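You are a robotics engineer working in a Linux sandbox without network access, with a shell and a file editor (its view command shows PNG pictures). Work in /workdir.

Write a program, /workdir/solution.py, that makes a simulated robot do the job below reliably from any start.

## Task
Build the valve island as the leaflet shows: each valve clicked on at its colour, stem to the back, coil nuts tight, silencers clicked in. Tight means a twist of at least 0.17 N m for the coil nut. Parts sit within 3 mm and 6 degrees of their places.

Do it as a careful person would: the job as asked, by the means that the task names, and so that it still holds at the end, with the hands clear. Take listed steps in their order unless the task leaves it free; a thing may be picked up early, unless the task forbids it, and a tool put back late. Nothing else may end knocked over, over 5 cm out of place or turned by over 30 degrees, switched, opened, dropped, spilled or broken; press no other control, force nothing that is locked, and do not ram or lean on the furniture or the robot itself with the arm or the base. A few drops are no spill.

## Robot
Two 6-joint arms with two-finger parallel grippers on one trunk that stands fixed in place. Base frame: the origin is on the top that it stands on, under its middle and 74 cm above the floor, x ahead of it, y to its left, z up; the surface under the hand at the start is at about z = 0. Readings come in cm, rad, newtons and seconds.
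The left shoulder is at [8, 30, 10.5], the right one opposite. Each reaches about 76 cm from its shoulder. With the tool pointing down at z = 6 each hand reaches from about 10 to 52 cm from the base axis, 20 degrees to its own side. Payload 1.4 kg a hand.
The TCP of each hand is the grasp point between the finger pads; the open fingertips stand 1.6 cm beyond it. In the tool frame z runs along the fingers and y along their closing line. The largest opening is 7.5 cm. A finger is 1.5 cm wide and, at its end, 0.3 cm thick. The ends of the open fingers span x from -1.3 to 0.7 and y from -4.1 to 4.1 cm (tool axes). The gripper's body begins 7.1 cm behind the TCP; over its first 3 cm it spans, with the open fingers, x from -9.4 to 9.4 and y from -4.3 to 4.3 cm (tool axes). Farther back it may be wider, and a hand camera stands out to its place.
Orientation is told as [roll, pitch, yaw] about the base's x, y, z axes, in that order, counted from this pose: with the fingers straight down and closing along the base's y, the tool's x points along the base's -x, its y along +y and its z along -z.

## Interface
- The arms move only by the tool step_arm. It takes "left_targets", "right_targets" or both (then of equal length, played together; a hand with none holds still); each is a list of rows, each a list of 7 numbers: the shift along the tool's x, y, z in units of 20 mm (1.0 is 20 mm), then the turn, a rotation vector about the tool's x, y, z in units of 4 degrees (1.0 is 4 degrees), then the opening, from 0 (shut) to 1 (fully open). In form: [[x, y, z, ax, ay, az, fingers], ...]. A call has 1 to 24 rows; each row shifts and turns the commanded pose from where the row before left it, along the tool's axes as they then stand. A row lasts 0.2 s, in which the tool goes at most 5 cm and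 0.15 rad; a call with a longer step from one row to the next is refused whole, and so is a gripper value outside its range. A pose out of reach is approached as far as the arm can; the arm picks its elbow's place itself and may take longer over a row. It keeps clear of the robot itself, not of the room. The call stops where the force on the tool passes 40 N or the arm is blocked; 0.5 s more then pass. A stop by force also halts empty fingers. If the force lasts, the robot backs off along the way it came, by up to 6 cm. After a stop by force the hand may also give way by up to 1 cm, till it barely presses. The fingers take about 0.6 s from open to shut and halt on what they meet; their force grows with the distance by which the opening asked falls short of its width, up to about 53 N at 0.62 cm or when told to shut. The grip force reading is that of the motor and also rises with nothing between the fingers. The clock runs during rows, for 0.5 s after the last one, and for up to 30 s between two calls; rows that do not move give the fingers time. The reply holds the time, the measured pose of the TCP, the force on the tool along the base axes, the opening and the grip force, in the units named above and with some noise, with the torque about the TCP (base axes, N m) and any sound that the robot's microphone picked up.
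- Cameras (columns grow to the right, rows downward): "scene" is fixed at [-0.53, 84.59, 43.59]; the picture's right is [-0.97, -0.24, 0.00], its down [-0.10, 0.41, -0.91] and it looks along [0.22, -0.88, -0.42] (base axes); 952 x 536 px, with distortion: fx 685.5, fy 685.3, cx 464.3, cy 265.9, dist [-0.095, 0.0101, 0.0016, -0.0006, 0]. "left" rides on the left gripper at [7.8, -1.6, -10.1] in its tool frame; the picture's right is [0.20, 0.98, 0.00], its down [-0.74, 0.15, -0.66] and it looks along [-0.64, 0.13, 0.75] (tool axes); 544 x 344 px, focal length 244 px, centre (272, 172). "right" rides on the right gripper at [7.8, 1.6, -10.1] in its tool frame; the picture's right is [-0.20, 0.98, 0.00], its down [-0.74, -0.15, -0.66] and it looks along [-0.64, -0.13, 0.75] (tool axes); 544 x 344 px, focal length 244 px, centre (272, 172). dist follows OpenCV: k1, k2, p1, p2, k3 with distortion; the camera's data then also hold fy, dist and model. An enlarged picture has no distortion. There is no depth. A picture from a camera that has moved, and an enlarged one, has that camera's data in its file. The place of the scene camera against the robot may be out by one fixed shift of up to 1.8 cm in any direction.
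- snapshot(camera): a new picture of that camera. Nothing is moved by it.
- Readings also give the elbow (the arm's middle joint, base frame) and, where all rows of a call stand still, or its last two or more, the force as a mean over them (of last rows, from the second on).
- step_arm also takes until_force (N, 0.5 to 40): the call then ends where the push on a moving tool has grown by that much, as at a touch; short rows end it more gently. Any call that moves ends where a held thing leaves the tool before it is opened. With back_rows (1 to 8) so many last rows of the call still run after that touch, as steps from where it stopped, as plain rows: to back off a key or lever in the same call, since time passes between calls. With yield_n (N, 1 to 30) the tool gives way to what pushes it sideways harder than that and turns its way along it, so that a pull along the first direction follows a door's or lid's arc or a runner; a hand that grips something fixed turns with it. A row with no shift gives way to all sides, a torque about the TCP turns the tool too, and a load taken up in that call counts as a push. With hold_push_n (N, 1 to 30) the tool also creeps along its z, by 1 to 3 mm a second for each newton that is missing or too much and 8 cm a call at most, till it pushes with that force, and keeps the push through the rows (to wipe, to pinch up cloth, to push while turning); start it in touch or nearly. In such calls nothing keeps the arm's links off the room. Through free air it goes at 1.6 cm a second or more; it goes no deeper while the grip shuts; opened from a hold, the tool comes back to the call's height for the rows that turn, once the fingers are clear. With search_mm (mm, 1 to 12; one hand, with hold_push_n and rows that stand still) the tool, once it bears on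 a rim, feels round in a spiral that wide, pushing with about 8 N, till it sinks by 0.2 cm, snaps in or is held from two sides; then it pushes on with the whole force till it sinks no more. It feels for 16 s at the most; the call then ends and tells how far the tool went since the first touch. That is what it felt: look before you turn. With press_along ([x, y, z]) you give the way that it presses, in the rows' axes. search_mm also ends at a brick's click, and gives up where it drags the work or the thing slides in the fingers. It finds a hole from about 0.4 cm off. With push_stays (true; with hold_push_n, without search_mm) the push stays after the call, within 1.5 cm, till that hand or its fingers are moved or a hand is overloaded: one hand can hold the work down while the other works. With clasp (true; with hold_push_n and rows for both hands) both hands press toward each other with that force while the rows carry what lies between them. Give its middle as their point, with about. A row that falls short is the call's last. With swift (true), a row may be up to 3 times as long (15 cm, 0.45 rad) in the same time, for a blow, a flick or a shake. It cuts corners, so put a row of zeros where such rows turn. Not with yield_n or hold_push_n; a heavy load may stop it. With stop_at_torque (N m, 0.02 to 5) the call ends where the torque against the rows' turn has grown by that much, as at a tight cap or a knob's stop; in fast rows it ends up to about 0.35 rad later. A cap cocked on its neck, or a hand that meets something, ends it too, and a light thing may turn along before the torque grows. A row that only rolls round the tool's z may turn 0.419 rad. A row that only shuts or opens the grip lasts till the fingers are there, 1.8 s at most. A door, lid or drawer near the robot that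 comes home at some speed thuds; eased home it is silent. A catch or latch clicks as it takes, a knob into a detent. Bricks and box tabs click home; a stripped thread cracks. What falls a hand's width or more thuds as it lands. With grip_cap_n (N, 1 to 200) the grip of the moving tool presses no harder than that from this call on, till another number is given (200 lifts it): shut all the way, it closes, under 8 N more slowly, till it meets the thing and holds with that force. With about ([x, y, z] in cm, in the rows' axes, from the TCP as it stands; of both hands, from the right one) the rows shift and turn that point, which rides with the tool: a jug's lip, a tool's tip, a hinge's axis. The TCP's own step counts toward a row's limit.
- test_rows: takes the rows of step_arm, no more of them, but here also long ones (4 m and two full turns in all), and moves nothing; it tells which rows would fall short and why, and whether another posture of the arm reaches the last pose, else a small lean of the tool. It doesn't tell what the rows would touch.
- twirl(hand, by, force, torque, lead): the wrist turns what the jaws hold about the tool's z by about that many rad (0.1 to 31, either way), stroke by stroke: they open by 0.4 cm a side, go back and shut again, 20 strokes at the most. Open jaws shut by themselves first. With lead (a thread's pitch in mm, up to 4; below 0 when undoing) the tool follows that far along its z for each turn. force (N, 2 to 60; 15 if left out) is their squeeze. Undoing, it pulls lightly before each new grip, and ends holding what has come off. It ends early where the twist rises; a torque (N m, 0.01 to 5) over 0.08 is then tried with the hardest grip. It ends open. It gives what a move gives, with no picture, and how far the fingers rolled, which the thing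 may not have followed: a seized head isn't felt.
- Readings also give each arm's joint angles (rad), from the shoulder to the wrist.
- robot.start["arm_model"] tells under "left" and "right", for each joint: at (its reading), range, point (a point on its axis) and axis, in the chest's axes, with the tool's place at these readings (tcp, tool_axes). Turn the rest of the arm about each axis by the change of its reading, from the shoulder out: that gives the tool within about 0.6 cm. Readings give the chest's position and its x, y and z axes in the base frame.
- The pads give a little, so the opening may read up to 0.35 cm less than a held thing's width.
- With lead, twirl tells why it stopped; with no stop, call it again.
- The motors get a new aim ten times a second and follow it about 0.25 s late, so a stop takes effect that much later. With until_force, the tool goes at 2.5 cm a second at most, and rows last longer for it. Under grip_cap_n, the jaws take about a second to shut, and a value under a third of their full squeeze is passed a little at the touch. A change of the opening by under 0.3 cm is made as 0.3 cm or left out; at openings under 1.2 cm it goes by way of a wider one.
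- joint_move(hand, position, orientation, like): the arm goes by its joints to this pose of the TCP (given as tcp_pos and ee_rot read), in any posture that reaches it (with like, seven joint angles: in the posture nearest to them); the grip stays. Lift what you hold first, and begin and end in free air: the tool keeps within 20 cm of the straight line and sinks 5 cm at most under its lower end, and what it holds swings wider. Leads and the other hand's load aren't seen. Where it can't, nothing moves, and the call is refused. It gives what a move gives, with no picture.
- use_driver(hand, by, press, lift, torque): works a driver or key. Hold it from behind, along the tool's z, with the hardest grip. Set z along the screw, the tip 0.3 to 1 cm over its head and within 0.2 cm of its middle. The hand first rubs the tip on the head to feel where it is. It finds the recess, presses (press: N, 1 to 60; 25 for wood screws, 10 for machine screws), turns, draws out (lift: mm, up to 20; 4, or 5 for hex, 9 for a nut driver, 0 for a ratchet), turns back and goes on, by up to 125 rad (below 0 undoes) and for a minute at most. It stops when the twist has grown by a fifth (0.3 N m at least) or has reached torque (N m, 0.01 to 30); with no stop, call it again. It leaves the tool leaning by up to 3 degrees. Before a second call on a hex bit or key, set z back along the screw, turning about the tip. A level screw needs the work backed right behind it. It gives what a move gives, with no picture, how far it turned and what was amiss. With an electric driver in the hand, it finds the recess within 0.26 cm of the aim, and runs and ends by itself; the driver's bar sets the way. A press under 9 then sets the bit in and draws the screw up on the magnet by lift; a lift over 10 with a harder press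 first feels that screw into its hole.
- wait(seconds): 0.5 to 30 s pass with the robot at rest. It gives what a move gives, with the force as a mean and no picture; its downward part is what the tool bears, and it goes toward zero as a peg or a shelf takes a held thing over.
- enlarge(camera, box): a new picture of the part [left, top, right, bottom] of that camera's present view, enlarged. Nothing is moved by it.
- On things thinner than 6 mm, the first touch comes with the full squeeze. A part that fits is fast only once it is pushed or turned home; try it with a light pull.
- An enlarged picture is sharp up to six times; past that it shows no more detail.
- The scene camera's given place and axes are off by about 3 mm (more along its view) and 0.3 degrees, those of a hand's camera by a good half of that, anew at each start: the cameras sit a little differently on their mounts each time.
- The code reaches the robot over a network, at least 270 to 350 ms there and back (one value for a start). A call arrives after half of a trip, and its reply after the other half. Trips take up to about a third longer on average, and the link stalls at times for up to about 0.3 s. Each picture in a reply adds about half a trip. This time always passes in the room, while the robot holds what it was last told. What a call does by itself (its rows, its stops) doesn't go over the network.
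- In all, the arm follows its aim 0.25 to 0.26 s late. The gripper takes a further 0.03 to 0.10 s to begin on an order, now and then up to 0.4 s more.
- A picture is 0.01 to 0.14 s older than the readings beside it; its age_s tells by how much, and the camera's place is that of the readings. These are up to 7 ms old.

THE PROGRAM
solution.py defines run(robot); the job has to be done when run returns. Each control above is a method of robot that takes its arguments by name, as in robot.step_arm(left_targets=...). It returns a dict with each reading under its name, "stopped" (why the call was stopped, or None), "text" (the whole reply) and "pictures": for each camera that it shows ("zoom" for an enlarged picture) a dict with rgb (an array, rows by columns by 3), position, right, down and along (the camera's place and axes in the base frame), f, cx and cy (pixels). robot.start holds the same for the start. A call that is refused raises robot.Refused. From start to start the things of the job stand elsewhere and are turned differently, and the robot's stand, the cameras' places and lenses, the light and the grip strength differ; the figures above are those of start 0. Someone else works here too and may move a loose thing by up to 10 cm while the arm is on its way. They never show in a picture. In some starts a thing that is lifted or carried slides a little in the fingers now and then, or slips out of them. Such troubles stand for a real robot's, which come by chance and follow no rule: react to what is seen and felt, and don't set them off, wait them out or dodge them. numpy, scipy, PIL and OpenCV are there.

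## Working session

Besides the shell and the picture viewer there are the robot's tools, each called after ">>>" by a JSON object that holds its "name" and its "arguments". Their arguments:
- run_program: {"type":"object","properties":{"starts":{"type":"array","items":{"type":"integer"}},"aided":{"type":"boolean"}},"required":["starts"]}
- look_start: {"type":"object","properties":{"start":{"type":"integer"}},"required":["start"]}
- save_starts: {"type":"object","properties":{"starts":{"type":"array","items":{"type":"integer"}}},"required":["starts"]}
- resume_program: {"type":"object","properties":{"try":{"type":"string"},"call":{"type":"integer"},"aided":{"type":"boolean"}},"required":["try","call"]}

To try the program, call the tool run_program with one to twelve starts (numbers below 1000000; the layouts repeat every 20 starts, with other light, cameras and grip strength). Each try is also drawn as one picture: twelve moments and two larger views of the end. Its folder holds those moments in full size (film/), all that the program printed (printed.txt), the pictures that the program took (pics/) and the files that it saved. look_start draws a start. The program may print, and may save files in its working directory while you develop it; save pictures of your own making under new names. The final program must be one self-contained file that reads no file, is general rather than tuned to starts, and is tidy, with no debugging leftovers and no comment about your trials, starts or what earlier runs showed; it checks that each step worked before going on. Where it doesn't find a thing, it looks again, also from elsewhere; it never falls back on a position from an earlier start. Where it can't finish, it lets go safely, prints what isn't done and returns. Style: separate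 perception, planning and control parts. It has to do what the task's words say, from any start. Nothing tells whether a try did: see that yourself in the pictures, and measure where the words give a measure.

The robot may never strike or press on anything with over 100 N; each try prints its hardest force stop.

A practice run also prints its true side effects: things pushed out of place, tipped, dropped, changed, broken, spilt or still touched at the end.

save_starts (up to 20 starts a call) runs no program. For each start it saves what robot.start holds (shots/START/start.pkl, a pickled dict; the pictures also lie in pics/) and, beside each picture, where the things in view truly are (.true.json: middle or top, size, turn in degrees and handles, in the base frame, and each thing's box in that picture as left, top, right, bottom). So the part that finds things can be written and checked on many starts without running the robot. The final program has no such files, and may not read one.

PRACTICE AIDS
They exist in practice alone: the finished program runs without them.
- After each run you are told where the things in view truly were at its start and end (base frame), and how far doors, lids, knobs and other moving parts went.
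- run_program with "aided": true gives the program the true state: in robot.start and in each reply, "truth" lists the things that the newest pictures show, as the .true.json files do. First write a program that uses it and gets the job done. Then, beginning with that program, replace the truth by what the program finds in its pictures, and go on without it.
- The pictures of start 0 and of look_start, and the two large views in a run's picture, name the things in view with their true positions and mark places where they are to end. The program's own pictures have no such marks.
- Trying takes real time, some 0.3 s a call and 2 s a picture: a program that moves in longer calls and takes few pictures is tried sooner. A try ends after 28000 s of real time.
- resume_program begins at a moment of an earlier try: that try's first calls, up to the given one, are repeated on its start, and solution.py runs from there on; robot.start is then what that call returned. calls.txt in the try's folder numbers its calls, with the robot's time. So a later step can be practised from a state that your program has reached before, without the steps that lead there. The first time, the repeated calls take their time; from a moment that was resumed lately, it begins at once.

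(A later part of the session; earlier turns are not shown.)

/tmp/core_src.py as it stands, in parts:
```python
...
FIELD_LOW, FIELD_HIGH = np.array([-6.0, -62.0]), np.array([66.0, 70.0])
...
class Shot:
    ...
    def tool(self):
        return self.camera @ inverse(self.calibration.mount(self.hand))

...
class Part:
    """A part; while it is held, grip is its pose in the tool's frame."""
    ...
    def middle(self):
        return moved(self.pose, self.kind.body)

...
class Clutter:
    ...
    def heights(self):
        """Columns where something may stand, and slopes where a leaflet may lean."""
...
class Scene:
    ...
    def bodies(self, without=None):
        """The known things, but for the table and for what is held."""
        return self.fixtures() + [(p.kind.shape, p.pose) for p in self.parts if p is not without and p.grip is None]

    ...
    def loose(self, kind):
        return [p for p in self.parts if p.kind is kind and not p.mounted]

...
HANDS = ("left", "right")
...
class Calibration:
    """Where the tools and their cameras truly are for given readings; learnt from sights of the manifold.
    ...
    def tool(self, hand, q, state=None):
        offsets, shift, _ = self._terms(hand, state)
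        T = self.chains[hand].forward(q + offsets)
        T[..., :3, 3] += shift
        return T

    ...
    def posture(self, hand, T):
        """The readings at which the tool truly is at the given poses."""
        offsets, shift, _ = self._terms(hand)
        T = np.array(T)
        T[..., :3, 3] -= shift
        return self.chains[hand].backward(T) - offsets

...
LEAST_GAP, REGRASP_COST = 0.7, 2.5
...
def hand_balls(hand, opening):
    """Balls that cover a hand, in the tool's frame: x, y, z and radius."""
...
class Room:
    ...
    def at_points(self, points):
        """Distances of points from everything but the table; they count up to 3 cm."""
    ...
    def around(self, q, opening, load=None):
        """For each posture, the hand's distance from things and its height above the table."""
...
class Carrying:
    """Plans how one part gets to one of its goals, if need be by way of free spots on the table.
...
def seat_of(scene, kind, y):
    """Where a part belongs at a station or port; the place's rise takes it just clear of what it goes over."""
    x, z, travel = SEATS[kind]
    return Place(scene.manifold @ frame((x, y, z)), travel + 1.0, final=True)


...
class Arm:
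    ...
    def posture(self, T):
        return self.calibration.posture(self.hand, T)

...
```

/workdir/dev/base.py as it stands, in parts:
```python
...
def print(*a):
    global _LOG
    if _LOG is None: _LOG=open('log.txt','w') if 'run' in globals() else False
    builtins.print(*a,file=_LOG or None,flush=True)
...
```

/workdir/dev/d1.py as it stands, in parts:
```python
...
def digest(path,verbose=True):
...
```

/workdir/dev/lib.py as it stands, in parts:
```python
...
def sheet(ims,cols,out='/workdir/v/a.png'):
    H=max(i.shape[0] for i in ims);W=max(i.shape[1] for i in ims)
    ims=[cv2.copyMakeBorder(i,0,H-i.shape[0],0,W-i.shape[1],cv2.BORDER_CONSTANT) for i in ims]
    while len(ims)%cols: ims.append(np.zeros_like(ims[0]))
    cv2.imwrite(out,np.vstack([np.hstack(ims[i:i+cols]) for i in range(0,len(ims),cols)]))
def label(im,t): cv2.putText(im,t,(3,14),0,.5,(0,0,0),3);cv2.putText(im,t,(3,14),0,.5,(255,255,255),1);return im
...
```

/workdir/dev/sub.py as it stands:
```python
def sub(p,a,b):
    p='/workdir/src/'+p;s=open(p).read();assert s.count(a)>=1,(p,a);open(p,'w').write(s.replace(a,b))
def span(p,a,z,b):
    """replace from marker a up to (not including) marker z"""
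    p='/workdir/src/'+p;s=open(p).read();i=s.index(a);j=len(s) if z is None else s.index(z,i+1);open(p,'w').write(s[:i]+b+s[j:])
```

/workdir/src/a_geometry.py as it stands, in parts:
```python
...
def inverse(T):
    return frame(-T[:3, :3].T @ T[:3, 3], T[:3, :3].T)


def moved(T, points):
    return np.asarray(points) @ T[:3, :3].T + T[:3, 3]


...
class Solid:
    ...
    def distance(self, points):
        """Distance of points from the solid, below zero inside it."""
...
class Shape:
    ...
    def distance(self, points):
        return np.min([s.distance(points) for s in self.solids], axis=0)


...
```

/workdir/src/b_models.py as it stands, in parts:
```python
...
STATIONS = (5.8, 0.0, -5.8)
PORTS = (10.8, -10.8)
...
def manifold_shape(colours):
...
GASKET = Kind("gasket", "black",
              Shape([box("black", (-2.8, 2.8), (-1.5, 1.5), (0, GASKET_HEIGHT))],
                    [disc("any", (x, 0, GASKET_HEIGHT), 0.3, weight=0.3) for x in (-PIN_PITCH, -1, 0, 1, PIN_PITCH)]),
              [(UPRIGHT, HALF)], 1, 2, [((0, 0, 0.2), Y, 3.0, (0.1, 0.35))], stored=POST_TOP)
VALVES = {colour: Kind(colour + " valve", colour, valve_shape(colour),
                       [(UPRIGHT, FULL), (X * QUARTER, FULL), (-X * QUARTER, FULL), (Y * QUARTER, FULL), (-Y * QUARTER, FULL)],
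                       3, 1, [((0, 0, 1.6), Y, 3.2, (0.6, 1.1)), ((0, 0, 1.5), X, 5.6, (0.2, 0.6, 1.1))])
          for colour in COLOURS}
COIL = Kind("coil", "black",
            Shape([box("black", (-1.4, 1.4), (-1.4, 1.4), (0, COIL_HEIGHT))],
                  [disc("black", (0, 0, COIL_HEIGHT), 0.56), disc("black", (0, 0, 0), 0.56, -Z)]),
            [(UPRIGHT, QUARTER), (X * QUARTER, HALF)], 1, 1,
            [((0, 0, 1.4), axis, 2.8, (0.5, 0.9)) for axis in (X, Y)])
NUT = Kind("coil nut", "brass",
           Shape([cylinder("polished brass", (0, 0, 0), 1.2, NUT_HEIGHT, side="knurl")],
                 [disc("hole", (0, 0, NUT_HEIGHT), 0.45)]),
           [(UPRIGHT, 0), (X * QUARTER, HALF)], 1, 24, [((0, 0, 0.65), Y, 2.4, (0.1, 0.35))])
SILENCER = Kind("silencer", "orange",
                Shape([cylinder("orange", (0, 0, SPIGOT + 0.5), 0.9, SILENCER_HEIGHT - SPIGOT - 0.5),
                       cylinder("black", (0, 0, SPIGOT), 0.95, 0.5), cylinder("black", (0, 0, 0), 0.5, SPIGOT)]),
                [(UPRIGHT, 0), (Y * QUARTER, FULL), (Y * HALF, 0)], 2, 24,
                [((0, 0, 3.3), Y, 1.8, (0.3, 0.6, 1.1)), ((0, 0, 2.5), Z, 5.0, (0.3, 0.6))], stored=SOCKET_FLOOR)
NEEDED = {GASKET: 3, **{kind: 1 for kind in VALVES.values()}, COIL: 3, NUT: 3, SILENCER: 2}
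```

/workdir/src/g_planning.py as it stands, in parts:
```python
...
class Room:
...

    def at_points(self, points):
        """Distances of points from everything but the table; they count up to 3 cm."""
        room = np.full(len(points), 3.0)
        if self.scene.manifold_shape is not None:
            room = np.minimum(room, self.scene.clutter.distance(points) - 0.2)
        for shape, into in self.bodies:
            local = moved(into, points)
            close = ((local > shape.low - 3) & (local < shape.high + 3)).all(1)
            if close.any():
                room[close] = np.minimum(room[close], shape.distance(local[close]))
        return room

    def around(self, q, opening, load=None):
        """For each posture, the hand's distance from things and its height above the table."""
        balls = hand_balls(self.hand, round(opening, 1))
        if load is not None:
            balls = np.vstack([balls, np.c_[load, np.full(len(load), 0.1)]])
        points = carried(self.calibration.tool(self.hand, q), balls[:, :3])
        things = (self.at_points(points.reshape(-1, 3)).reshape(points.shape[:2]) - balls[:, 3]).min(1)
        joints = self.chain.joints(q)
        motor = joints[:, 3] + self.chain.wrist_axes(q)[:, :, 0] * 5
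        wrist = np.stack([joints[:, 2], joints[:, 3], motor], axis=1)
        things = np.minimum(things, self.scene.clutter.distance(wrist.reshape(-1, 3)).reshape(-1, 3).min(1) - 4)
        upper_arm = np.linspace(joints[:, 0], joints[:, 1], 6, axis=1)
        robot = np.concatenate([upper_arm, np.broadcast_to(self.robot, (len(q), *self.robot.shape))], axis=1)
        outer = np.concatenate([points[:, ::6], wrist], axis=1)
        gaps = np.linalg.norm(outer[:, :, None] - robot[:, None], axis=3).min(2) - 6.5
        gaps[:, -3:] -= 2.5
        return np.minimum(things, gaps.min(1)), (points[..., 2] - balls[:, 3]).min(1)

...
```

```bash
cd /workdir/dev; cat > q1.py <<'E'
from d1 import *
sc,shots=digest('../runs/013_start10/survey.pkl')
pickle.dump(None,open('/tmp/x','wb'))
for kind in [GASKET,VALVES['red'],COIL,NUT,SILENCER]:
    part=sc.loose(kind)[0];ys=PORTS if kind is SILENCER else STATIONS
    c=Carrying(sc,part,[seat_of(sc,kind,y) for y in ys])
    print(kind.name,part.middle,'nodes per place',np.bincount(c.place,minlength=4))
    for pl in (0,1,2,3):
      for node in np.flatnonzero(c.place==pl)[np.argsort(c.cost[c.place==pl])[:2]]:
        hand=HANDS[c.hand[node]];room=c.rooms[hand];q=sc.calibration.posture(hand,c.tool[node]);op=c.widths[c.grasp[node]]+LEAST_GAP
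        balls=hand_balls(hand,round(op,1));P=moved(c.tool[node],balls[:,:3])
        print('   ',pl,hand,q,'around',room.around(q[None],op),'pts',(room.at_points(P)-balls[:,3]).min(),'clut',sc.clutter.distance(P).min())
E
python q1.py
```

```text
013_start10 shots 14 sighted 6 man [24.381  7.938  0.005] rack [43.359 13.   ] t [ 2.4 14.8  0.8] missing {}
    coil 0.92 e0.29 | coil 0.90 e0.07 | gasket 0.73 e0.35 | gasket 0.72 e0.34 | gasket 0.72 e0.36 | coil 0.70 e0.44 | red va 0.77 e0.37 | yellow 0.79 e0.22 | blue v 0.88 e0.20 | coil n 0.86 e0.23 | coil n 0.84 e0.29 | coil n 0.84 e0.25 | silenc 0.75 e0.23 | silenc 0.63 e0.21
gasket [43.143 13.142  1.601] nodes per place [ 48 128 140 140]
    0 left [0.406 0.717 1.218 1.185 1.601 0.392] around (array([-0.6]), array([1.248])) pts -0.6000000000000001 clut 0.1821464
    0 left [0.406 0.717 1.218 1.185 1.601 0.392] around (array([-0.6]), array([1.248])) pts -0.6000000000000001 clut 0.1821464
    1 left [0.652 0.069 2.078 0.971 1.601 0.636] around (array([-0.6]), array([2.35])) pts -0.6000000000000001 clut 14.277987
    1 left [0.652 0.069 2.078 0.971 1.601 0.636] around (array([-0.6]), array([2.35])) pts -0.6000000000000001 clut 14.277987
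    2 left [0.801 0.209 1.917 0.991 1.601 0.785] around (array([-0.6]), array([2.35])) pts -0.6000000000000001 clut 11.699799
    2 left [0.801 0.209 1.917 0.991 1.601 0.785] around (array([-0.6]), array([2.35])) pts -0.6000000000000001 clut 11.699799
    3 left [0.915 0.368 1.71  1.039 1.601 0.899] around (array([-0.6]), array([2.35])) pts -0.6000000000000001 clut 10.51387
    3 left [0.915 0.368 1.71  1.039 1.601 0.899] around (array([-0.6]), array([2.35])) pts -0.6000000000000001 clut 10.51387
red valve [32.126  6.626  1.595] nodes per place [ 9 21 22 21]
    0 left [ 0.898  0.306  1.834  0.977  1.601 -1.704] around (array([-0.6]), array([1.391])) pts -0.6000000000000001 clut 15.15602
    0 left [0.652 0.385 1.726 1.005 1.601 1.191] around (array([-0.6]), array([1.391])) pts -0.6000000000000001 clut 9.534009
    1 left [0.652 0.051 2.032 1.034 1.601 0.636] around (array([-0.6]), array([3.9])) pts -0.6000000000000001 clut 14.854009
    1 left [ 0.707 -0.051  2.117  0.951  1.685  0.687] around (array([-0.6]), array([3.827])) pts -0.6000000000000001 clut 13.627284
    2 left [0.801 0.193 1.873 1.052 1.601 0.785] around (array([-0.6]), array([3.9])) pts -0.6000000000000001 clut 11.908265
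    2 right [1.064 0.654 1.223 1.204 1.556 1.028] around (array([-0.6]), array([3.9])) pts -0.6000000000000001 clut 13.528525
    3 left [0.915 0.354 1.666 1.097 1.601 0.899] around (array([-0.6]), array([3.9])) pts -0.6000000000000001 clut 10.744863
    3 right [0.988 0.451 1.538 1.092 1.556 0.952] around (array([-0.6]), array([3.9])) pts -0.6000000000000001 clut 11.356506
coil [36.442 -4.94   1.383] nodes per place [15  6 10 10]
    0 right [ 0.829  0.436  1.683  0.961  1.556 -1.751] around (array([-0.6]), array([0.882])) pts -0.6000000000000001 clut 11.141888
    0 right [0.607 0.523 1.553 1.004 1.556 1.168] around (array([-0.6]), array([0.882])) pts -0.6000000000000001 clut 6.289724
    1 left [0.631 0.058 1.911 1.148 1.601 0.615] around (array([-0.6]), array([6.7])) pts -0.6000000000000001 clut 16.272371
    1 left [ 0.683 -0.044  1.997  1.061  1.683  0.663] around (array([-0.6]), array([6.626])) pts -0.6000000000000001 clut 14.829663
    2 left [0.833 0.11  1.839 1.079 1.697 0.812] around (array([-0.6]), array([6.626])) pts -0.6000000000000001 clut 11.872366
    2 left [0.778 0.199 1.753 1.166 1.601 0.762] around (array([-0.6]), array([6.7])) pts -0.6000000000000001 clut 13.626133
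    3 right [1.018 0.384 1.504 1.121 1.666 0.978] around (array([-0.6]), array([6.626])) pts -0.6000000000000001 clut 11.323472
    3 left [0.945 0.283 1.632 1.125 1.707 0.925] around (array([-0.6]), array([6.626])) pts -0.6000000000000001 clut 10.727193
coil nut [36.463 22.721  0.641] nodes per place [582  68  84 128]
    0 left [ 0.259  0.368  1.796  0.953  1.601 -0.023] around (array([-0.6]), array([0.29])) pts -0.6000000000000001 clut 4.19438
    0 left [ 0.259  0.368  1.796  0.953  1.601 -0.023] around (array([-0.6]), array([0.29])) pts -0.6000000000000001 clut 4.19438
    1 left [0.631 0.049 1.833 1.236 1.601 0.615] around (array([-0.6]), array([8.9])) pts -0.6000000000000001 clut 16.615215
    1 left [0.631 0.049 1.833 1.236 1.601 0.615] around (array([-0.6]), array([8.9])) pts -0.6000000000000001 clut 16.615215
    2 left [0.755 0.157 1.715 1.246 1.601 1.001] around (array([-0.6]), array([8.9])) pts -0.6000000000000001 clut 14.766391
    2 left [0.755 0.157 1.715 1.246 1.601 1.001] around (array([-0.6]), array([8.9])) pts -0.6000000000000001 clut 14.766391
    3 right [0.946 0.323 1.516 1.241 1.556 1.695] around (array([-0.6]), array([8.9])) pts -0.6000000000000001 clut 16.81755
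    3 right [0.946 0.323 1.516 1.241 1.556 1.695] around (array([-0.6]), array([8.9])) pts -0.6000000000000001 clut 16.81755
silencer [43.324  0.993  3.835] nodes per place [ 442  906 1170    0]
    0 right [ 0.715  0.725  1.115  0.973  1.542 -0.075] around (array([-0.6]), array([3.235])) pts -0.6000000000000001 clut 4.1356354
    0 right [ 0.715  0.725  1.115  0.973  1.542 -0.075] around (array([-0.6]), array([3.235])) pts -0.6000000000000001 clut 4.1356354
    1 left [ 0.537 -0.16   2.238  0.926  1.667  0.517] around (array([-0.6]), array([3.231])) pts -0.6000000000000001 clut 10.293691
    1 left [ 0.537 -0.16   2.238  0.926  1.667  0.517] around (array([-0.6]), array([3.231])) pts -0.6000000000000001 clut 10.293691
    2 right [0.96  0.23  1.844 0.928 1.662 0.92 ] around (array([-0.6]), array([3.231])) pts -0.6000000000000001 clut 9.10609
    2 left [1.042 0.445 1.545 1.06  1.714 1.022] around (array([-0.6]), array([3.231])) pts -0.6000000000000001 clut 10.010975
```

```bash
cd /workdir/dev; python - <<'E'
from sub import *
span('g_planning.py','    def at_points(self, points):','    def around(','''    def at_points(self, points, radii=0.0):
        """Distances of points, or of balls, from everything but the table; they count up to 3 cm."""
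        room = np.full(len(points), 3.0) + radii
        if self.scene.manifold_shape is not None:
            room = np.minimum(room, self.scene.clutter.distance(points) - 0.2)
        for shape, into in self.bodies:
            local = moved(into, points)
            close = np.maximum(shape.low - local, local - shape.high).max(1) < room
            if close.any():
                room[close] = np.minimum(room[close], shape.distance(local[close]))
        return room - radii

''')
sub('g_planning.py','things = (self.at_points(points.reshape(-1, 3)).reshape(points.shape[:2]) - balls[:, 3]).min(1)','things = self.at_points(points.reshape(-1, 3), np.tile(balls[:, 3], len(q))).reshape(len(q), -1).min(1)')
E
time python p1.py '../runs/01[03]_start*/survey.pkl'
```

```text
{'gasket': 124, 'red valve': 48, 'yellow valve': 48, 'blue valve': 48, 'coil': 48, 'coil nut': 192, 'silencer': 366} 527
010_start0 shots 7 sighted 4 man [24.203 12.368 -0.002] rack [43.105 17.414] t [2.1 9.1 0.4] missing {'coil': 1}
  1.5s NO PLAN gasket [array([43.068, 11.309,  1.601]), array([42.928, 17.498,  1.591]), array([42.839, 23.75 ,  1.606])]
  0.1s NO PLAN red valve [array([32.474, 10.135,  1.585])]
  0.0s yellow l w3.2 c0.5 [tilt 0 yaw -2]->GOAL(24,12) up1 [tilt 0 yaw 0]
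  1.1s blue v l w5.6 c9.9 [tilt 0 yaw -50]->spot(26,36) up0 [tilt 0 yaw -50] | blue v l w5.6 c6.0 [tilt 37 yaw -230]->spot(36,35) up1 [tilt -52 yaw 9] | blue v l w3.2 c0.5 [tilt 0 yaw -80]->GOAL(24,7) up1 [tilt 0 yaw 0]
  0.2s NO PLAN coil [array([29.375, -6.036,  1.394]), array([29.229,  9.526,  1.388])]
  6.7s coil n l w2.4 c0.1 [tilt 0 yaw 14]->GOAL(25,18) up1 [tilt 0 yaw 0] | coil n l w2.4 c0.1 [tilt 0 yaw 32]->GOAL(25,12) up1 [tilt 0 yaw 0] | coil n l w2.4 c0.6 [tilt 0 yaw 43]->GOAL(25,7) up1 [tilt 0 yaw 14]
  2.3s silenc l w1.8 c0.9 [tilt -7 yaw -34]->GOAL(24,23) up1 [tilt -7 yaw 59] | silenc l w1.8 c1.5 [tilt -15 yaw -42]->GOAL(24,2) up1 [tilt -14 yaw -15]
013_start10 shots 14 sighted 6 man [24.381  7.938  0.005] rack [43.359 13.   ] t [ 2.  13.5  0.7] missing {}
  1.8s NO PLAN gasket [array([43.143, 13.142,  1.601]), array([43.329,  7.115,  1.592]), array([43.058, 19.131,  1.601])]
  0.2s red va l w5.6 c8.8 [tilt 0 yaw 32]->spot(13,16) up0 [tilt 0 yaw -170] | red va r w5.6 c4.9 [tilt 37 yaw -170]->GOAL(24,14) up1 [tilt -52 yaw -269]
  0.0s yellow l w3.2 c0.5 [tilt 0 yaw 26]->GOAL(24,8) up1 [tilt 0 yaw 0]
  0.0s blue v l w3.2 c0.5 [tilt 0 yaw 8]->GOAL(24,2) up1 [tilt 0 yaw 0]
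  0.2s coil l w2.8 c0.6 [tilt 0 yaw -15]->GOAL(25,14) up1 [tilt 0 yaw 0] | coil l w2.8 c1.0 [tilt -7 yaw -123]->GOAL(25,8) up1 [tilt -7 yaw 0] | coil r w2.8 c1.7 [tilt 7 yaw -19]->GOAL(25,2) up1 [tilt 7 yaw -179]
  8.3s coil n l w2.4 c1.0 [tilt 0 yaw -149]->GOAL(25,14) up1 [tilt 0 yaw 0] | coil n l w2.4 c1.0 [tilt 0 yaw -14]->GOAL(25,8) up1 [tilt 0 yaw 0] | coil n l w2.4 c1.2 [tilt 0 yaw -12]->GOAL(25,2) up1 [tilt 0 yaw 0]
  7.8s silenc r w1.8 c1.4 [tilt 7 yaw -76]->GOAL(24,-3) up1 [tilt 7 yaw -29] | silenc r w1.8 c5.5 [tilt 0 yaw 70]->spot(21,-21) up0 [tilt 0 yaw -40] | silenc l w1.8 c2.6 [tilt -44 yaw -40]->GOAL(24,19) up1 [tilt 45 yaw 60]
013_start13 shots 14 sighted 5 man [29.067 -2.163 -0.002] rack [48.005  2.809] t [ 2.1 10.6  0.7] missing {'silencer': 1}
  1.8s NO PLAN gasket [array([47.807, -3.179,  1.606]), array([47.889,  8.742,  1.611]), array([47.87 ,  2.799,  1.611])]
  0.1s NO PLAN red valve [array([ 35.753, -10.881,   1.597])]
  0.0s yellow l w3.2 c0.7 [tilt -7 yaw -22]->GOAL(29,-2) up1 [tilt -7 yaw 0]
  0.3s blue v l w5.6 c9.1 [tilt 0 yaw -105]->spot(9,-11) up0 [tilt 0 yaw -10] | blue v r w5.6 c5.1 [tilt 37 yaw -10]->GOAL(29,-8) up1 [tilt -52 yaw 89]
  0.3s coil r w2.8 c1.3 [tilt -7 yaw -64]->GOAL(30,-8) up1 [tilt -7 yaw 89] | coil r w2.8 c3.8 [tilt 0 yaw -13]->spot(11,13) up1 [tilt 0 yaw -180] | coil l w2.8 c0.8 [tilt -7 yaw 0]->GOAL(30,4) up1 [tilt -7 yaw 0] | coil r w2.8 c3.8 [tilt 0 yaw 71]->spot(42,-22) up1 [tilt 0 yaw -90] | coil r w2.8 c0.9 [tilt -7 yaw 0]->GOAL(30,-2) up1 [tilt -7 yaw 0]
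  7.0s coil n r w2.4 c1.2 [tilt 0 yaw -224]->GOAL(30,-8) up1 [tilt 0 yaw 0] | coil n l w2.4 c1.3 [tilt 0 yaw -21]->GOAL(30,4) up1 [tilt 0 yaw 0] | coil n l w2.4 c1.5 [tilt 0 yaw -81]->GOAL(30,-2) up1 [tilt 0 yaw 59]
  1.6s NO PLAN silencer [array([ 51.564, -12.98 ,   0.928])]
013_start16 shots 14 sighted 6 man [29.145  7.928 -0.003] rack [48.48  12.776] t [ 1.5 14.2  0.7] missing {'coil nut': 1}
  1.5s gasket l w3.0 c2.2 [tilt 0 yaw 0]->GOAL(29,14) up1 [tilt 0 yaw 0] | gasket l w3.0 c2.5 [tilt 0 yaw 0]->GOAL(29,2) up1 [tilt 0 yaw 0] | NO PLAN gasket [array([48.115,  6.833,  1.617])]
  0.2s red va l w5.6 c9.1 [tilt 0 yaw 33]->spot(9,7) up0 [tilt 0 yaw -30] | red va r w5.6 c4.9 [tilt 37 yaw -30]->GOAL(29,14) up1 [tilt -52 yaw 89]
  0.0s yellow l w3.2 c0.5 [tilt 0 yaw 6]->GOAL(29,8) up1 [tilt 0 yaw 0]
  0.0s blue v l w3.2 c0.6 [tilt 0 yaw 0]->GOAL(29,2) up1 [tilt 0 yaw 0]
  0.2s coil l w2.8 c0.5 [tilt 0 yaw 6]->GOAL(30,14) up1 [tilt 0 yaw 0] | coil l w2.8 c0.7 [tilt 0 yaw 65]->GOAL(30,8) up1 [tilt 0 yaw 0] | coil r w2.8 c0.9 [tilt -7 yaw -259]->GOAL(30,2) up1 [tilt -7 yaw 0]
  5.3s coil n l w2.4 c0.9 [tilt 0 yaw -23]->GOAL(30,14) up1 [tilt 0 yaw 0] | coil n l w2.4 c2.7 [tilt 0 yaw -163]->GOAL(30,8) up1 [tilt 0 yaw 0]
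  14.7s silenc r w5.0 c6.0 [tilt -7 yaw -44]->spot(36,-21) up0 [tilt -7 yaw 50] | silenc r w1.8 c2.5 [tilt -44 yaw -40]->GOAL(29,-3) up1 [tilt 45 yaw -45] | NO PLAN silencer [array([53.962,  3.862,  0.938])]
013_start19 shots 14 sighted 6 man [29.409 -2.16   0.001] rack [48.021  2.901] t [ 2.2 15.6  0.7] missing {}
  1.9s NO PLAN gasket [array([48.128, -3.148,  1.591]), array([48.354,  2.815,  1.601]), array([48.322,  8.894,  1.599])]
  0.3s red va r w5.6 c9.3 [tilt 7 yaw -76]->spot(22,-18) up0 [tilt 7 yaw -90] | red va r w5.6 c4.9 [tilt 37 yaw -90]->GOAL(29,4) up1 [tilt -52 yaw -269]
  0.2s yellow l w5.6 c8.3 [tilt 0 yaw 60]->spot(17,13) up0 [tilt 0 yaw 10] | yellow r w5.6 c4.4 [tilt 37 yaw -170]->GOAL(29,-2) up1 [tilt -52 yaw -269]
  0.0s blue v l w3.2 c0.8 [tilt -7 yaw 17]->GOAL(29,-8) up1 [tilt -7 yaw 0]
  0.1s coil r w2.8 c1.0 [tilt -7 yaw -15]->GOAL(30,-8) up1 [tilt -7 yaw 0] | coil l w2.8 c1.2 [tilt -7 yaw -152]->GOAL(30,4) up1 [tilt -7 yaw 0] | coil r w2.8 c3.1 [tilt -7 yaw -90]->GOAL(30,-2) up1 [tilt -7 yaw -269]
  7.3s coil n l w2.4 c1.2 [tilt 0 yaw -32]->GOAL(30,4) up1 [tilt 0 yaw 0] | coil n l w2.4 c1.4 [tilt 0 yaw 13]->GOAL(30,-2) up1 [tilt 0 yaw 60] | coil n r w2.4 c1.5 [tilt 0 yaw 20]->GOAL(30,-8) up1 [tilt 0 yaw -29]
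  4.4s silenc r w1.8 c1.6 [tilt -22 yaw 44]->GOAL(29,9) up1 [tilt -22 yaw 0] | silenc r w1.8 c2.6 [tilt -45 yaw 47]->GOAL(29,-13) up1 [tilt 45 yaw -74]
013_start5 shots 14 sighted 6 man [24.5   -7.356 -0.004] rack [43.605 -2.424] t [ 2.1 14.5  0.8] missing {}
  2.1s gasket r w3.0 c2.2 [tilt 0 yaw 0]->GOAL(25,-2) up1 [tilt 0 yaw 0] | gasket r w3.0 c2.8 [tilt 0 yaw 0]->GOAL(24,-13) up1 [tilt 0 yaw 0] | gasket l w3.0 c3.7 [tilt 0 yaw 0]->GOAL(25,-7) up1 [tilt 0 yaw 0]
  0.0s red va r w3.2 c0.5 [tilt 0 yaw 2]->GOAL(25,-2) up1 [tilt 0 yaw 0]
  0.2s yellow l w5.6 c8.4 [tilt 0 yaw -2]->spot(20,19) up0 [tilt 0 yaw -30] | yellow r w5.6 c4.5 [tilt 37 yaw -30]->GOAL(25,-7) up1 [tilt -52 yaw 89]
  0.1s blue v l w5.6 c7.3 [tilt 0 yaw 28]->spot(37,18) up0 [tilt 0 yaw 10] | blue v r w5.6 c3.4 [tilt -45 yaw 10]->GOAL(24,-13) up1 [tilt 45 yaw -90]
  0.2s coil r w2.8 c0.5 [tilt 0 yaw 3]->GOAL(25,-13) up1 [tilt 0 yaw 0] | coil r w2.8 c0.5 [tilt 0 yaw 39]->GOAL(26,-7) up1 [tilt 0 yaw 0] | coil r w2.8 c0.7 [tilt 0 yaw 2]->GOAL(26,-2) up1 [tilt 0 yaw 0]
  5.8s coil n r w2.4 c0.9 [tilt 0 yaw -165]->GOAL(25,-13) up1 [tilt 0 yaw 0] | coil n l w2.4 c1.2 [tilt 0 yaw -58]->GOAL(26,-2) up1 [tilt 0 yaw 0] | coil n l w2.4 c1.5 [tilt 0 yaw -33]->GOAL(26,-7) up1 [tilt 0 yaw 44]
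  3.7s silenc r w1.8 c0.6 [tilt -7 yaw -45]->GOAL(25,3) up1 [tilt -7 yaw 59] | NO PLAN silencer [array([ 47.236, -17.088,   0.912])]
013_start8 shots 14 sighted 6 man [29.072  7.8    0.001] rack [47.777 12.985] t [ 2.1 15.7  0.8] missing {}
  1.7s NO PLAN gasket [array([47.681,  6.773,  1.6  ]), array([47.699, 18.864,  1.587]), array([47.699, 12.873,  1.59 ])]
  0.0s red va l w3.2 c1.0 [tilt -7 yaw -29]->GOAL(29,14) up1 [tilt -7 yaw 0]
  0.2s yellow l w5.6 c9.9 [tilt 0 yaw 2]->spot(19,10) up0 [tilt 0 yaw -10] | yellow r w5.6 c4.5 [tilt 37 yaw -190]->GOAL(29,8) up1 [tilt -52 yaw -269]
  0.0s blue v l w3.2 c0.8 [tilt -7 yaw 0]->GOAL(29,2) up1 [tilt -7 yaw 0]
  0.4s coil r w2.8 c1.3 [tilt -7 yaw 19]->GOAL(30,2) up1 [tilt -7 yaw 0] | coil r w2.8 c3.8 [tilt 0 yaw -251]->spot(18,-1) up1 [tilt 0 yaw -250] | coil l w2.8 c0.8 [tilt -7 yaw -160]->GOAL(30,14) up1 [tilt -7 yaw 0] | coil r w2.8 c3.9 [tilt 0 yaw 47]->spot(22,-9) up1 [tilt 0 yaw -40] | coil l w2.8 c0.9 [tilt -7 yaw -40]->GOAL(30,8) up1 [tilt -7 yaw 0]
  5.7s coil n l w2.4 c1.3 [tilt 0 yaw -18]->GOAL(30,14) up1 [tilt 0 yaw 0] | coil n l w2.4 c1.4 [tilt 0 yaw 59]->GOAL(30,8) up1 [tilt 0 yaw 0] | coil n l w2.4 c1.6 [tilt 0 yaw 13]->GOAL(30,2) up1 [tilt 0 yaw 45]
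  6.3s silenc r w1.8 c2.6 [tilt -44 yaw 0]->GOAL(29,-3) up1 [tilt 45 yaw -59] | NO PLAN silencer [array([43.967,  0.864,  0.926])]
real	3m38.875s
user	4m21.248s
sys	0m2.699s
```

```bash
cd /workdir/dev; cat > cache.py <<'E'
from d1 import *
def getscene(n):
    """cached survey result"""
    f='/tmp/scene%s.pkl'%n
    path=glob.glob('../runs/01[03]_start%s/survey.pkl'%n)[0]
    if not os.path.exists(f):
        sc,shots=digest(path,False)
        pickle.dump(dict(state=sc.calibration.state,cov=sc.calibration.covariance,colours=sc.colours,rack=sc.rack,unseen=sc.clutter.unseen,parts=[(p.kind.name,p.pose,p.quality,p.label) for p in sc.parts]),open(f,'wb'))
    c=pickle.load(open(f,'rb'));d=pickle.load(open(path,'rb'))
    cal=Calibration(d['start']);cal.state=c['state'];cal.covariance=c['cov'];sc=Scene(cal);sc.colours=c['colours'];sc.manifold_shape=manifold_shape(sc.colours);sc.rack=c['rack'];sc.clutter.unseen=c['unseen']
    K={k.name:k for k in NEEDED}
    for n,T,q,l in c['parts']: p=Part(K[n],T,q);p.label=l;sc.parts.append(p)
    return sc
def cmap(sc,s=8):
    H=sc.clutter.heights();im=cv2.applyColorMap(np.uint8(np.clip(H*9+(H>0)*30,0,255)),cv2.COLORMAP_JET);im=cv2.resize(im,None,fx=s//2,fy=s//2,interpolation=0)
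    for sh,T in sc.bodies():
        for so in sh.solids: cv2.polylines(im,[cv2.convexHull(np.int32((moved(T,so.corners)[:,:2]-FIELD_LOW)[:,::-1]*s+s//4))],True,(255,255,255))
    return im[::-1,::-1].copy()
if __name__=='__main__':
    ims=[label(cmap(getscene(n))[:,240:-200].copy(),str(n)) for n in (0,5,8,10,13,16)]
    sheet(ims,3)
E
python cache.py >/dev/null
```

```text
(no output)
```

View /workdir/v/a.png

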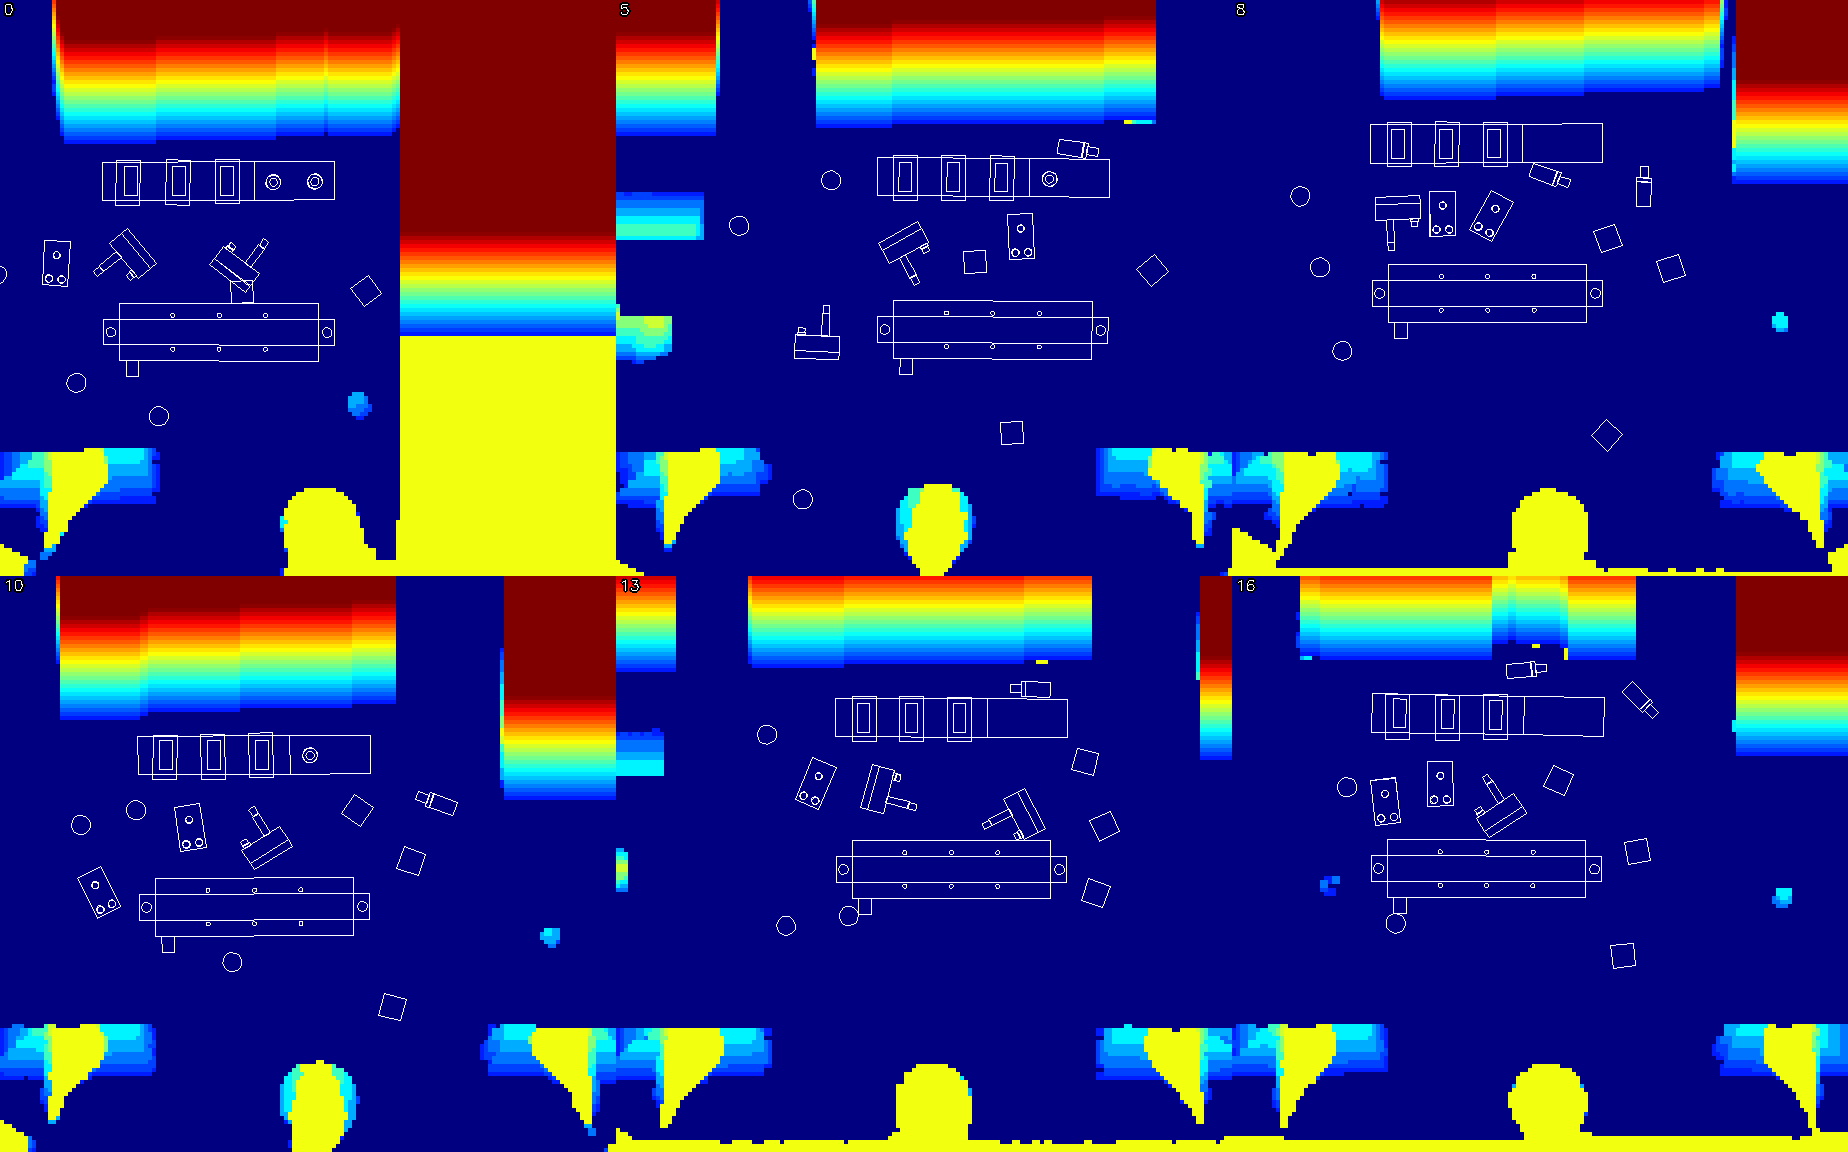

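```bash
cd /workdir/dev; cat > q1.py <<'E'
from cache import *
d=pickle.load(open('../runs/013_start10/survey.pkl','rb'))
seen={}
for s in d['shots']:
    for o in s['truth']: seen[(o['name'],tuple(o['centre']))]=o
for o in seen.values(): print({k:v for k,v in o.items() if k!='box'})
print(Calibration(d['start']).chains['left'].limits.T)
E
python q1.py
```

```text
{'name': 'black gasket', 'centre': [43.2, 18.8, 1.6], 'size': [3.0, 5.6, 0.4], 'yaw': -90.0, 'tilt': 0, 'foot_top_z': [1.4, 1.8]}
{'name': 'solenoid coil', 'centre': [11.4, -9.3, 1.4], 'size': [2.8, 2.8, 2.8], 'yaw': -30.0, 'tilt': 0, 'foot_top_z': [0.0, 2.8]}
{'name': 'black gasket', 'centre': [43.2, 12.8, 1.6], 'size': [3.0, 5.6, 0.4], 'yaw': -90.0, 'tilt': 0, 'foot_top_z': [1.4, 1.8]}
{'name': 'solenoid coil', 'centre': [30.1, -11.6, 1.4], 'size': [2.8, 2.8, 2.8], 'yaw': 71.0, 'tilt': 0, 'foot_top_z': [0.0, 2.8]}
{'name': 'black gasket', 'centre': [43.2, 6.8, 1.6], 'size': [3.0, 5.6, 0.4], 'yaw': -90.0, 'tilt': 0, 'foot_top_z': [1.4, 1.8]}
{'name': 'solenoid coil', 'centre': [36.2, -5.1, 1.4], 'size': [2.8, 2.8, 2.8], 'yaw': 145.0, 'tilt': 0, 'foot_top_z': [0.0, 2.8]}
{'name': 'red valve', 'centre': [33.1, 7.1, 1.6], 'size': [3.2, 5.6, 6.7], 'yaw': 32.0, 'tilt': 90, 'foot_top_z': [0.0, 3.2]}
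{'name': 'coil nut', 'centre': [17.2, 10.6, 0.7], 'size': [2.4, 2.4, 1.3], 'yaw': 7.0, 'tilt': 0, 'foot_top_z': [0.0, 1.3]}
{'name': 'yellow valve', 'centre': [26.0, 27.3, 3.4], 'size': [3.2, 5.6, 6.7], 'yaw': -64.0, 'tilt': 0, 'foot_top_z': [0.0, 6.7]}
{'name': 'coil nut', 'centre': [36.5, 22.5, 0.7], 'size': [2.4, 2.4, 1.3], 'yaw': -172.0, 'tilt': 0, 'foot_top_z': [0.0, 1.3]}
{'name': 'blue valve', 'centre': [34.2, 15.8, 3.4], 'size': [3.2, 5.6, 6.7], 'yaw': -81.0, 'tilt': 0, 'foot_top_z': [0.0, 6.7]}
{'name': 'coil nut', 'centre': [34.6, 29.4, 0.7], 'size': [2.4, 2.4, 1.3], 'yaw': 117.0, 'tilt': 0, 'foot_top_z': [0.0, 1.3]}
{'name': 'silencer', 'centre': [43.2, 0.8, 2.9], 'size': [1.9, 1.9, 5.0], 'yaw': -90.0, 'tilt': 0, 'foot_top_z': [0.4, 5.4]}
{'name': 'silencer', 'centre': [37.6, -14.6, 0.9], 'size': [1.9, 1.9, 5.0], 'yaw': -110.0, 'tilt': 91, 'foot_top_z': [-0.1, 1.9]}
{'name': 'new element', 'centre': [20.7, -29.0, 1.7], 'size': [2.5, 2.5, 3.4], 'yaw': -90.0, 'tilt': 0, 'foot_top_z': [0.0, 3.4]}
{'name': 'filter bowl', 'centre': [20.7, -42.0, 8.2], 'size': [4.4, 4.4, 7.6], 'yaw': -90.0, 'tilt': 0, 'foot_top_z': [4.4, 12.0]}
{'name': 'bowl guard', 'centre': [20.7, -42.0, 7.7], 'size': [5.8, 5.8, 7.8], 'yaw': -90.0, 'tilt': 0, 'foot_top_z': [3.8, 11.6]}
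{'name': 'clogged element', 'centre': [20.7, -42.0, 6.9], 'size': [2.5, 2.5, 3.4], 'yaw': -90.0, 'tilt': 0, 'foot_top_z': [5.2, 8.6]}
{'name': 'valve head body', 'centre': [24.9, 55.0, 3.3], 'size': [14.8, 6.8, 6.6], 'yaw': -90.0, 'tilt': 0, 'foot_top_z': [0.0, 6.6]}
{'name': 'valve ball', 'centre': [38.7, 46.0, 2.1], 'size': [2.2, 2.2, 2.2], 'yaw': -90.0, 'tilt': 0, 'foot_top_z': [1.0, 3.2]}
{'name': 'air filter leaflet', 'centre': [47.6, -44.0, 13.3], 'size': [42.0, 19.3, 26.5], 'yaw': -90.0, 'tilt': 0, 'foot_top_z': [0.0, 26.5]}
[[-2.583 -1.536  0.035 -1.536  0.035 -2.059]
 [ 3.019  2.059  3.054  1.536  3.107  2.059]]
```

View /workdir/start0/pics/000_scene.png

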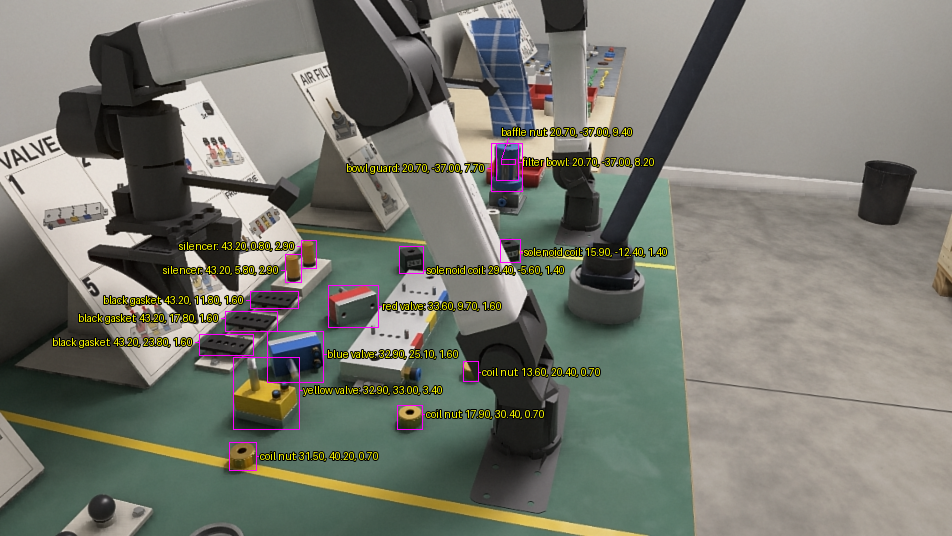

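```bash
cd /workdir/dev; cat > why.py <<'E'
from cache import *
def why(sc,part,goals,n=6):
    c=Carrying(sc,part,goals);rows=[]
    for node in np.flatnonzero(c.place==0):
        hand=HANDS[c.hand[node]];room=c.rooms[hand];T=c.tool[node];op=c.widths[c.grasp[node]]+LEAST_GAP
        balls=hand_balls(hand,round(op,1));P=moved(T,balls[:,:3])
        d={'clutter':(sc.clutter.distance(P)-.2-balls[:,3]).min()}
        for i,(sh,U) in enumerate(sc.bodies(part)): d[(['man','rack']+[p.kind.name for p in sc.parts if p is not part])[i]+str(i)]=(sh.distance(moved(inverse(U),P))-balls[:,3]).min()
        k=sorted(d,key=d.get)[:2]
        rows.append((d[k[0]],hand,'w',c.widths[c.grasp[node]],'z',T[:3,2].round(2),[(x,round(d[x],2)) for x in k]))
    rows.sort(key=lambda r:-r[0]);print(part.kind.name,part.middle,len(rows));seen=set()
    for r in rows:
        if (r[1],r[3],tuple(r[5])) not in seen and len(seen)<n: print('   ',*r[1:]);seen.add((r[1],r[3],tuple(r[5])))
if __name__=='__main__':
  for n,kind,at in [(5,SILENCER,(47,-17)),(8,SILENCER,(44,1)),(13,SILENCER,(51,-13)),(16,SILENCER,(54,4)),(13,VALVES['red'],(35,-11))]:
    sc=getscene(n);part=min(sc.loose(kind),key=lambda p:np.linalg.norm(p.middle[:2]-at))
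    sc.parts=[p for p in sc.parts if p is part or (kind is not SILENCER and p.kind is not GASKET)]
    why(sc,part,[seat_of(sc,kind,y) for y in PORTS],4)
E
python why.py
```

```text
silencer [ 47.236 -17.088   0.912] 398
    right w 1.8 z [-0.02 -0.13 -0.99] [('rack1', np.float64(-0.32)), ('clutter', np.float64(-0.1))]
    right w 1.8 z [-0. -0. -1.] [('rack1', np.float64(-0.34)), ('clutter', np.float64(0.57))]
    right w 5.0 z [ 0.6  -0.09 -0.79] [('rack1', np.float64(-0.36)), ('clutter', np.float64(0.07))]
    right w 5.0 z [ 0.49 -0.08 -0.87] [('clutter', np.float64(-0.39)), ('rack1', np.float64(-0.21))]
silencer [43.967  0.864  0.926] 702
    right w 5.0 z [ 0.24 -0.09 -0.97] [('rack1', np.float64(0.11)), ('man0', np.float64(1.69))]
    right w 5.0 z [ 0.36 -0.13 -0.92] [('rack1', np.float64(0.1)), ('man0', np.float64(0.71))]
    left w 5.0 z [ 0.57 -0.21 -0.79] [('rack1', np.float64(-0.02)), ('man0', np.float64(0.37))]
    right w 5.0 z [ 0.57 -0.21 -0.79] [('man0', np.float64(-0.07)), ('rack1', np.float64(-0.02))]
silencer [ 51.564 -12.98    0.928] 282
    right w 5.0 z [ 0.61 -0.02 -0.79] [('rack1', np.float64(-0.14)), ('clutter', np.float64(0.01))]
    right w 5.0 z [ 0.71 -0.03 -0.71] [('rack1', np.float64(-0.22)), ('clutter', np.float64(1.33))]
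    right w 1.8 z [ 0.02  0.38 -0.92] [('rack1', np.float64(-0.53)), ('clutter', np.float64(-0.06))]
    right w 1.8 z [ 0.01  0.26 -0.97] [('clutter', np.float64(-0.6)), ('rack1', np.float64(-0.49))]
silencer [53.962  3.862  0.938] 258
    left w 1.8 z [ 0.06 -0.71 -0.71] [('clutter', np.float64(-0.48)), ('rack1', np.float64(0.06))]
    left w 1.8 z [ 0.05 -0.61 -0.79] [('clutter', np.float64(-0.68)), ('rack1', np.float64(1.5))]
    left w 5.0 z [ 0.7   0.06 -0.71] [('clutter', np.float64(-0.79)), ('rack1', np.float64(1.01))]
    right w 5.0 z [ 0.7   0.06 -0.71] [('clutter', np.float64(-0.79)), ('rack1', np.float64(1.01))]
red valve [ 35.753 -10.881   1.597] 10
    right w 5.6 z [-0.06  0.11 -0.99] [('man0', np.float64(-0.04)), ('coil4', np.float64(3.09))]
    right w 5.6 z [-0. -0. -1.] [('man0', np.float64(-0.08)), ('coil4', np.float64(3.83))]
    right w 5.6 z [ 0.06 -0.12 -0.99] [('man0', np.float64(-0.17)), ('coil4', np.float64(4.42))]
    left w 5.6 z [ 0.33 -0.63 -0.71] [('man0', np.float64(-0.4)), ('rack1', np.float64(6.3))]
```

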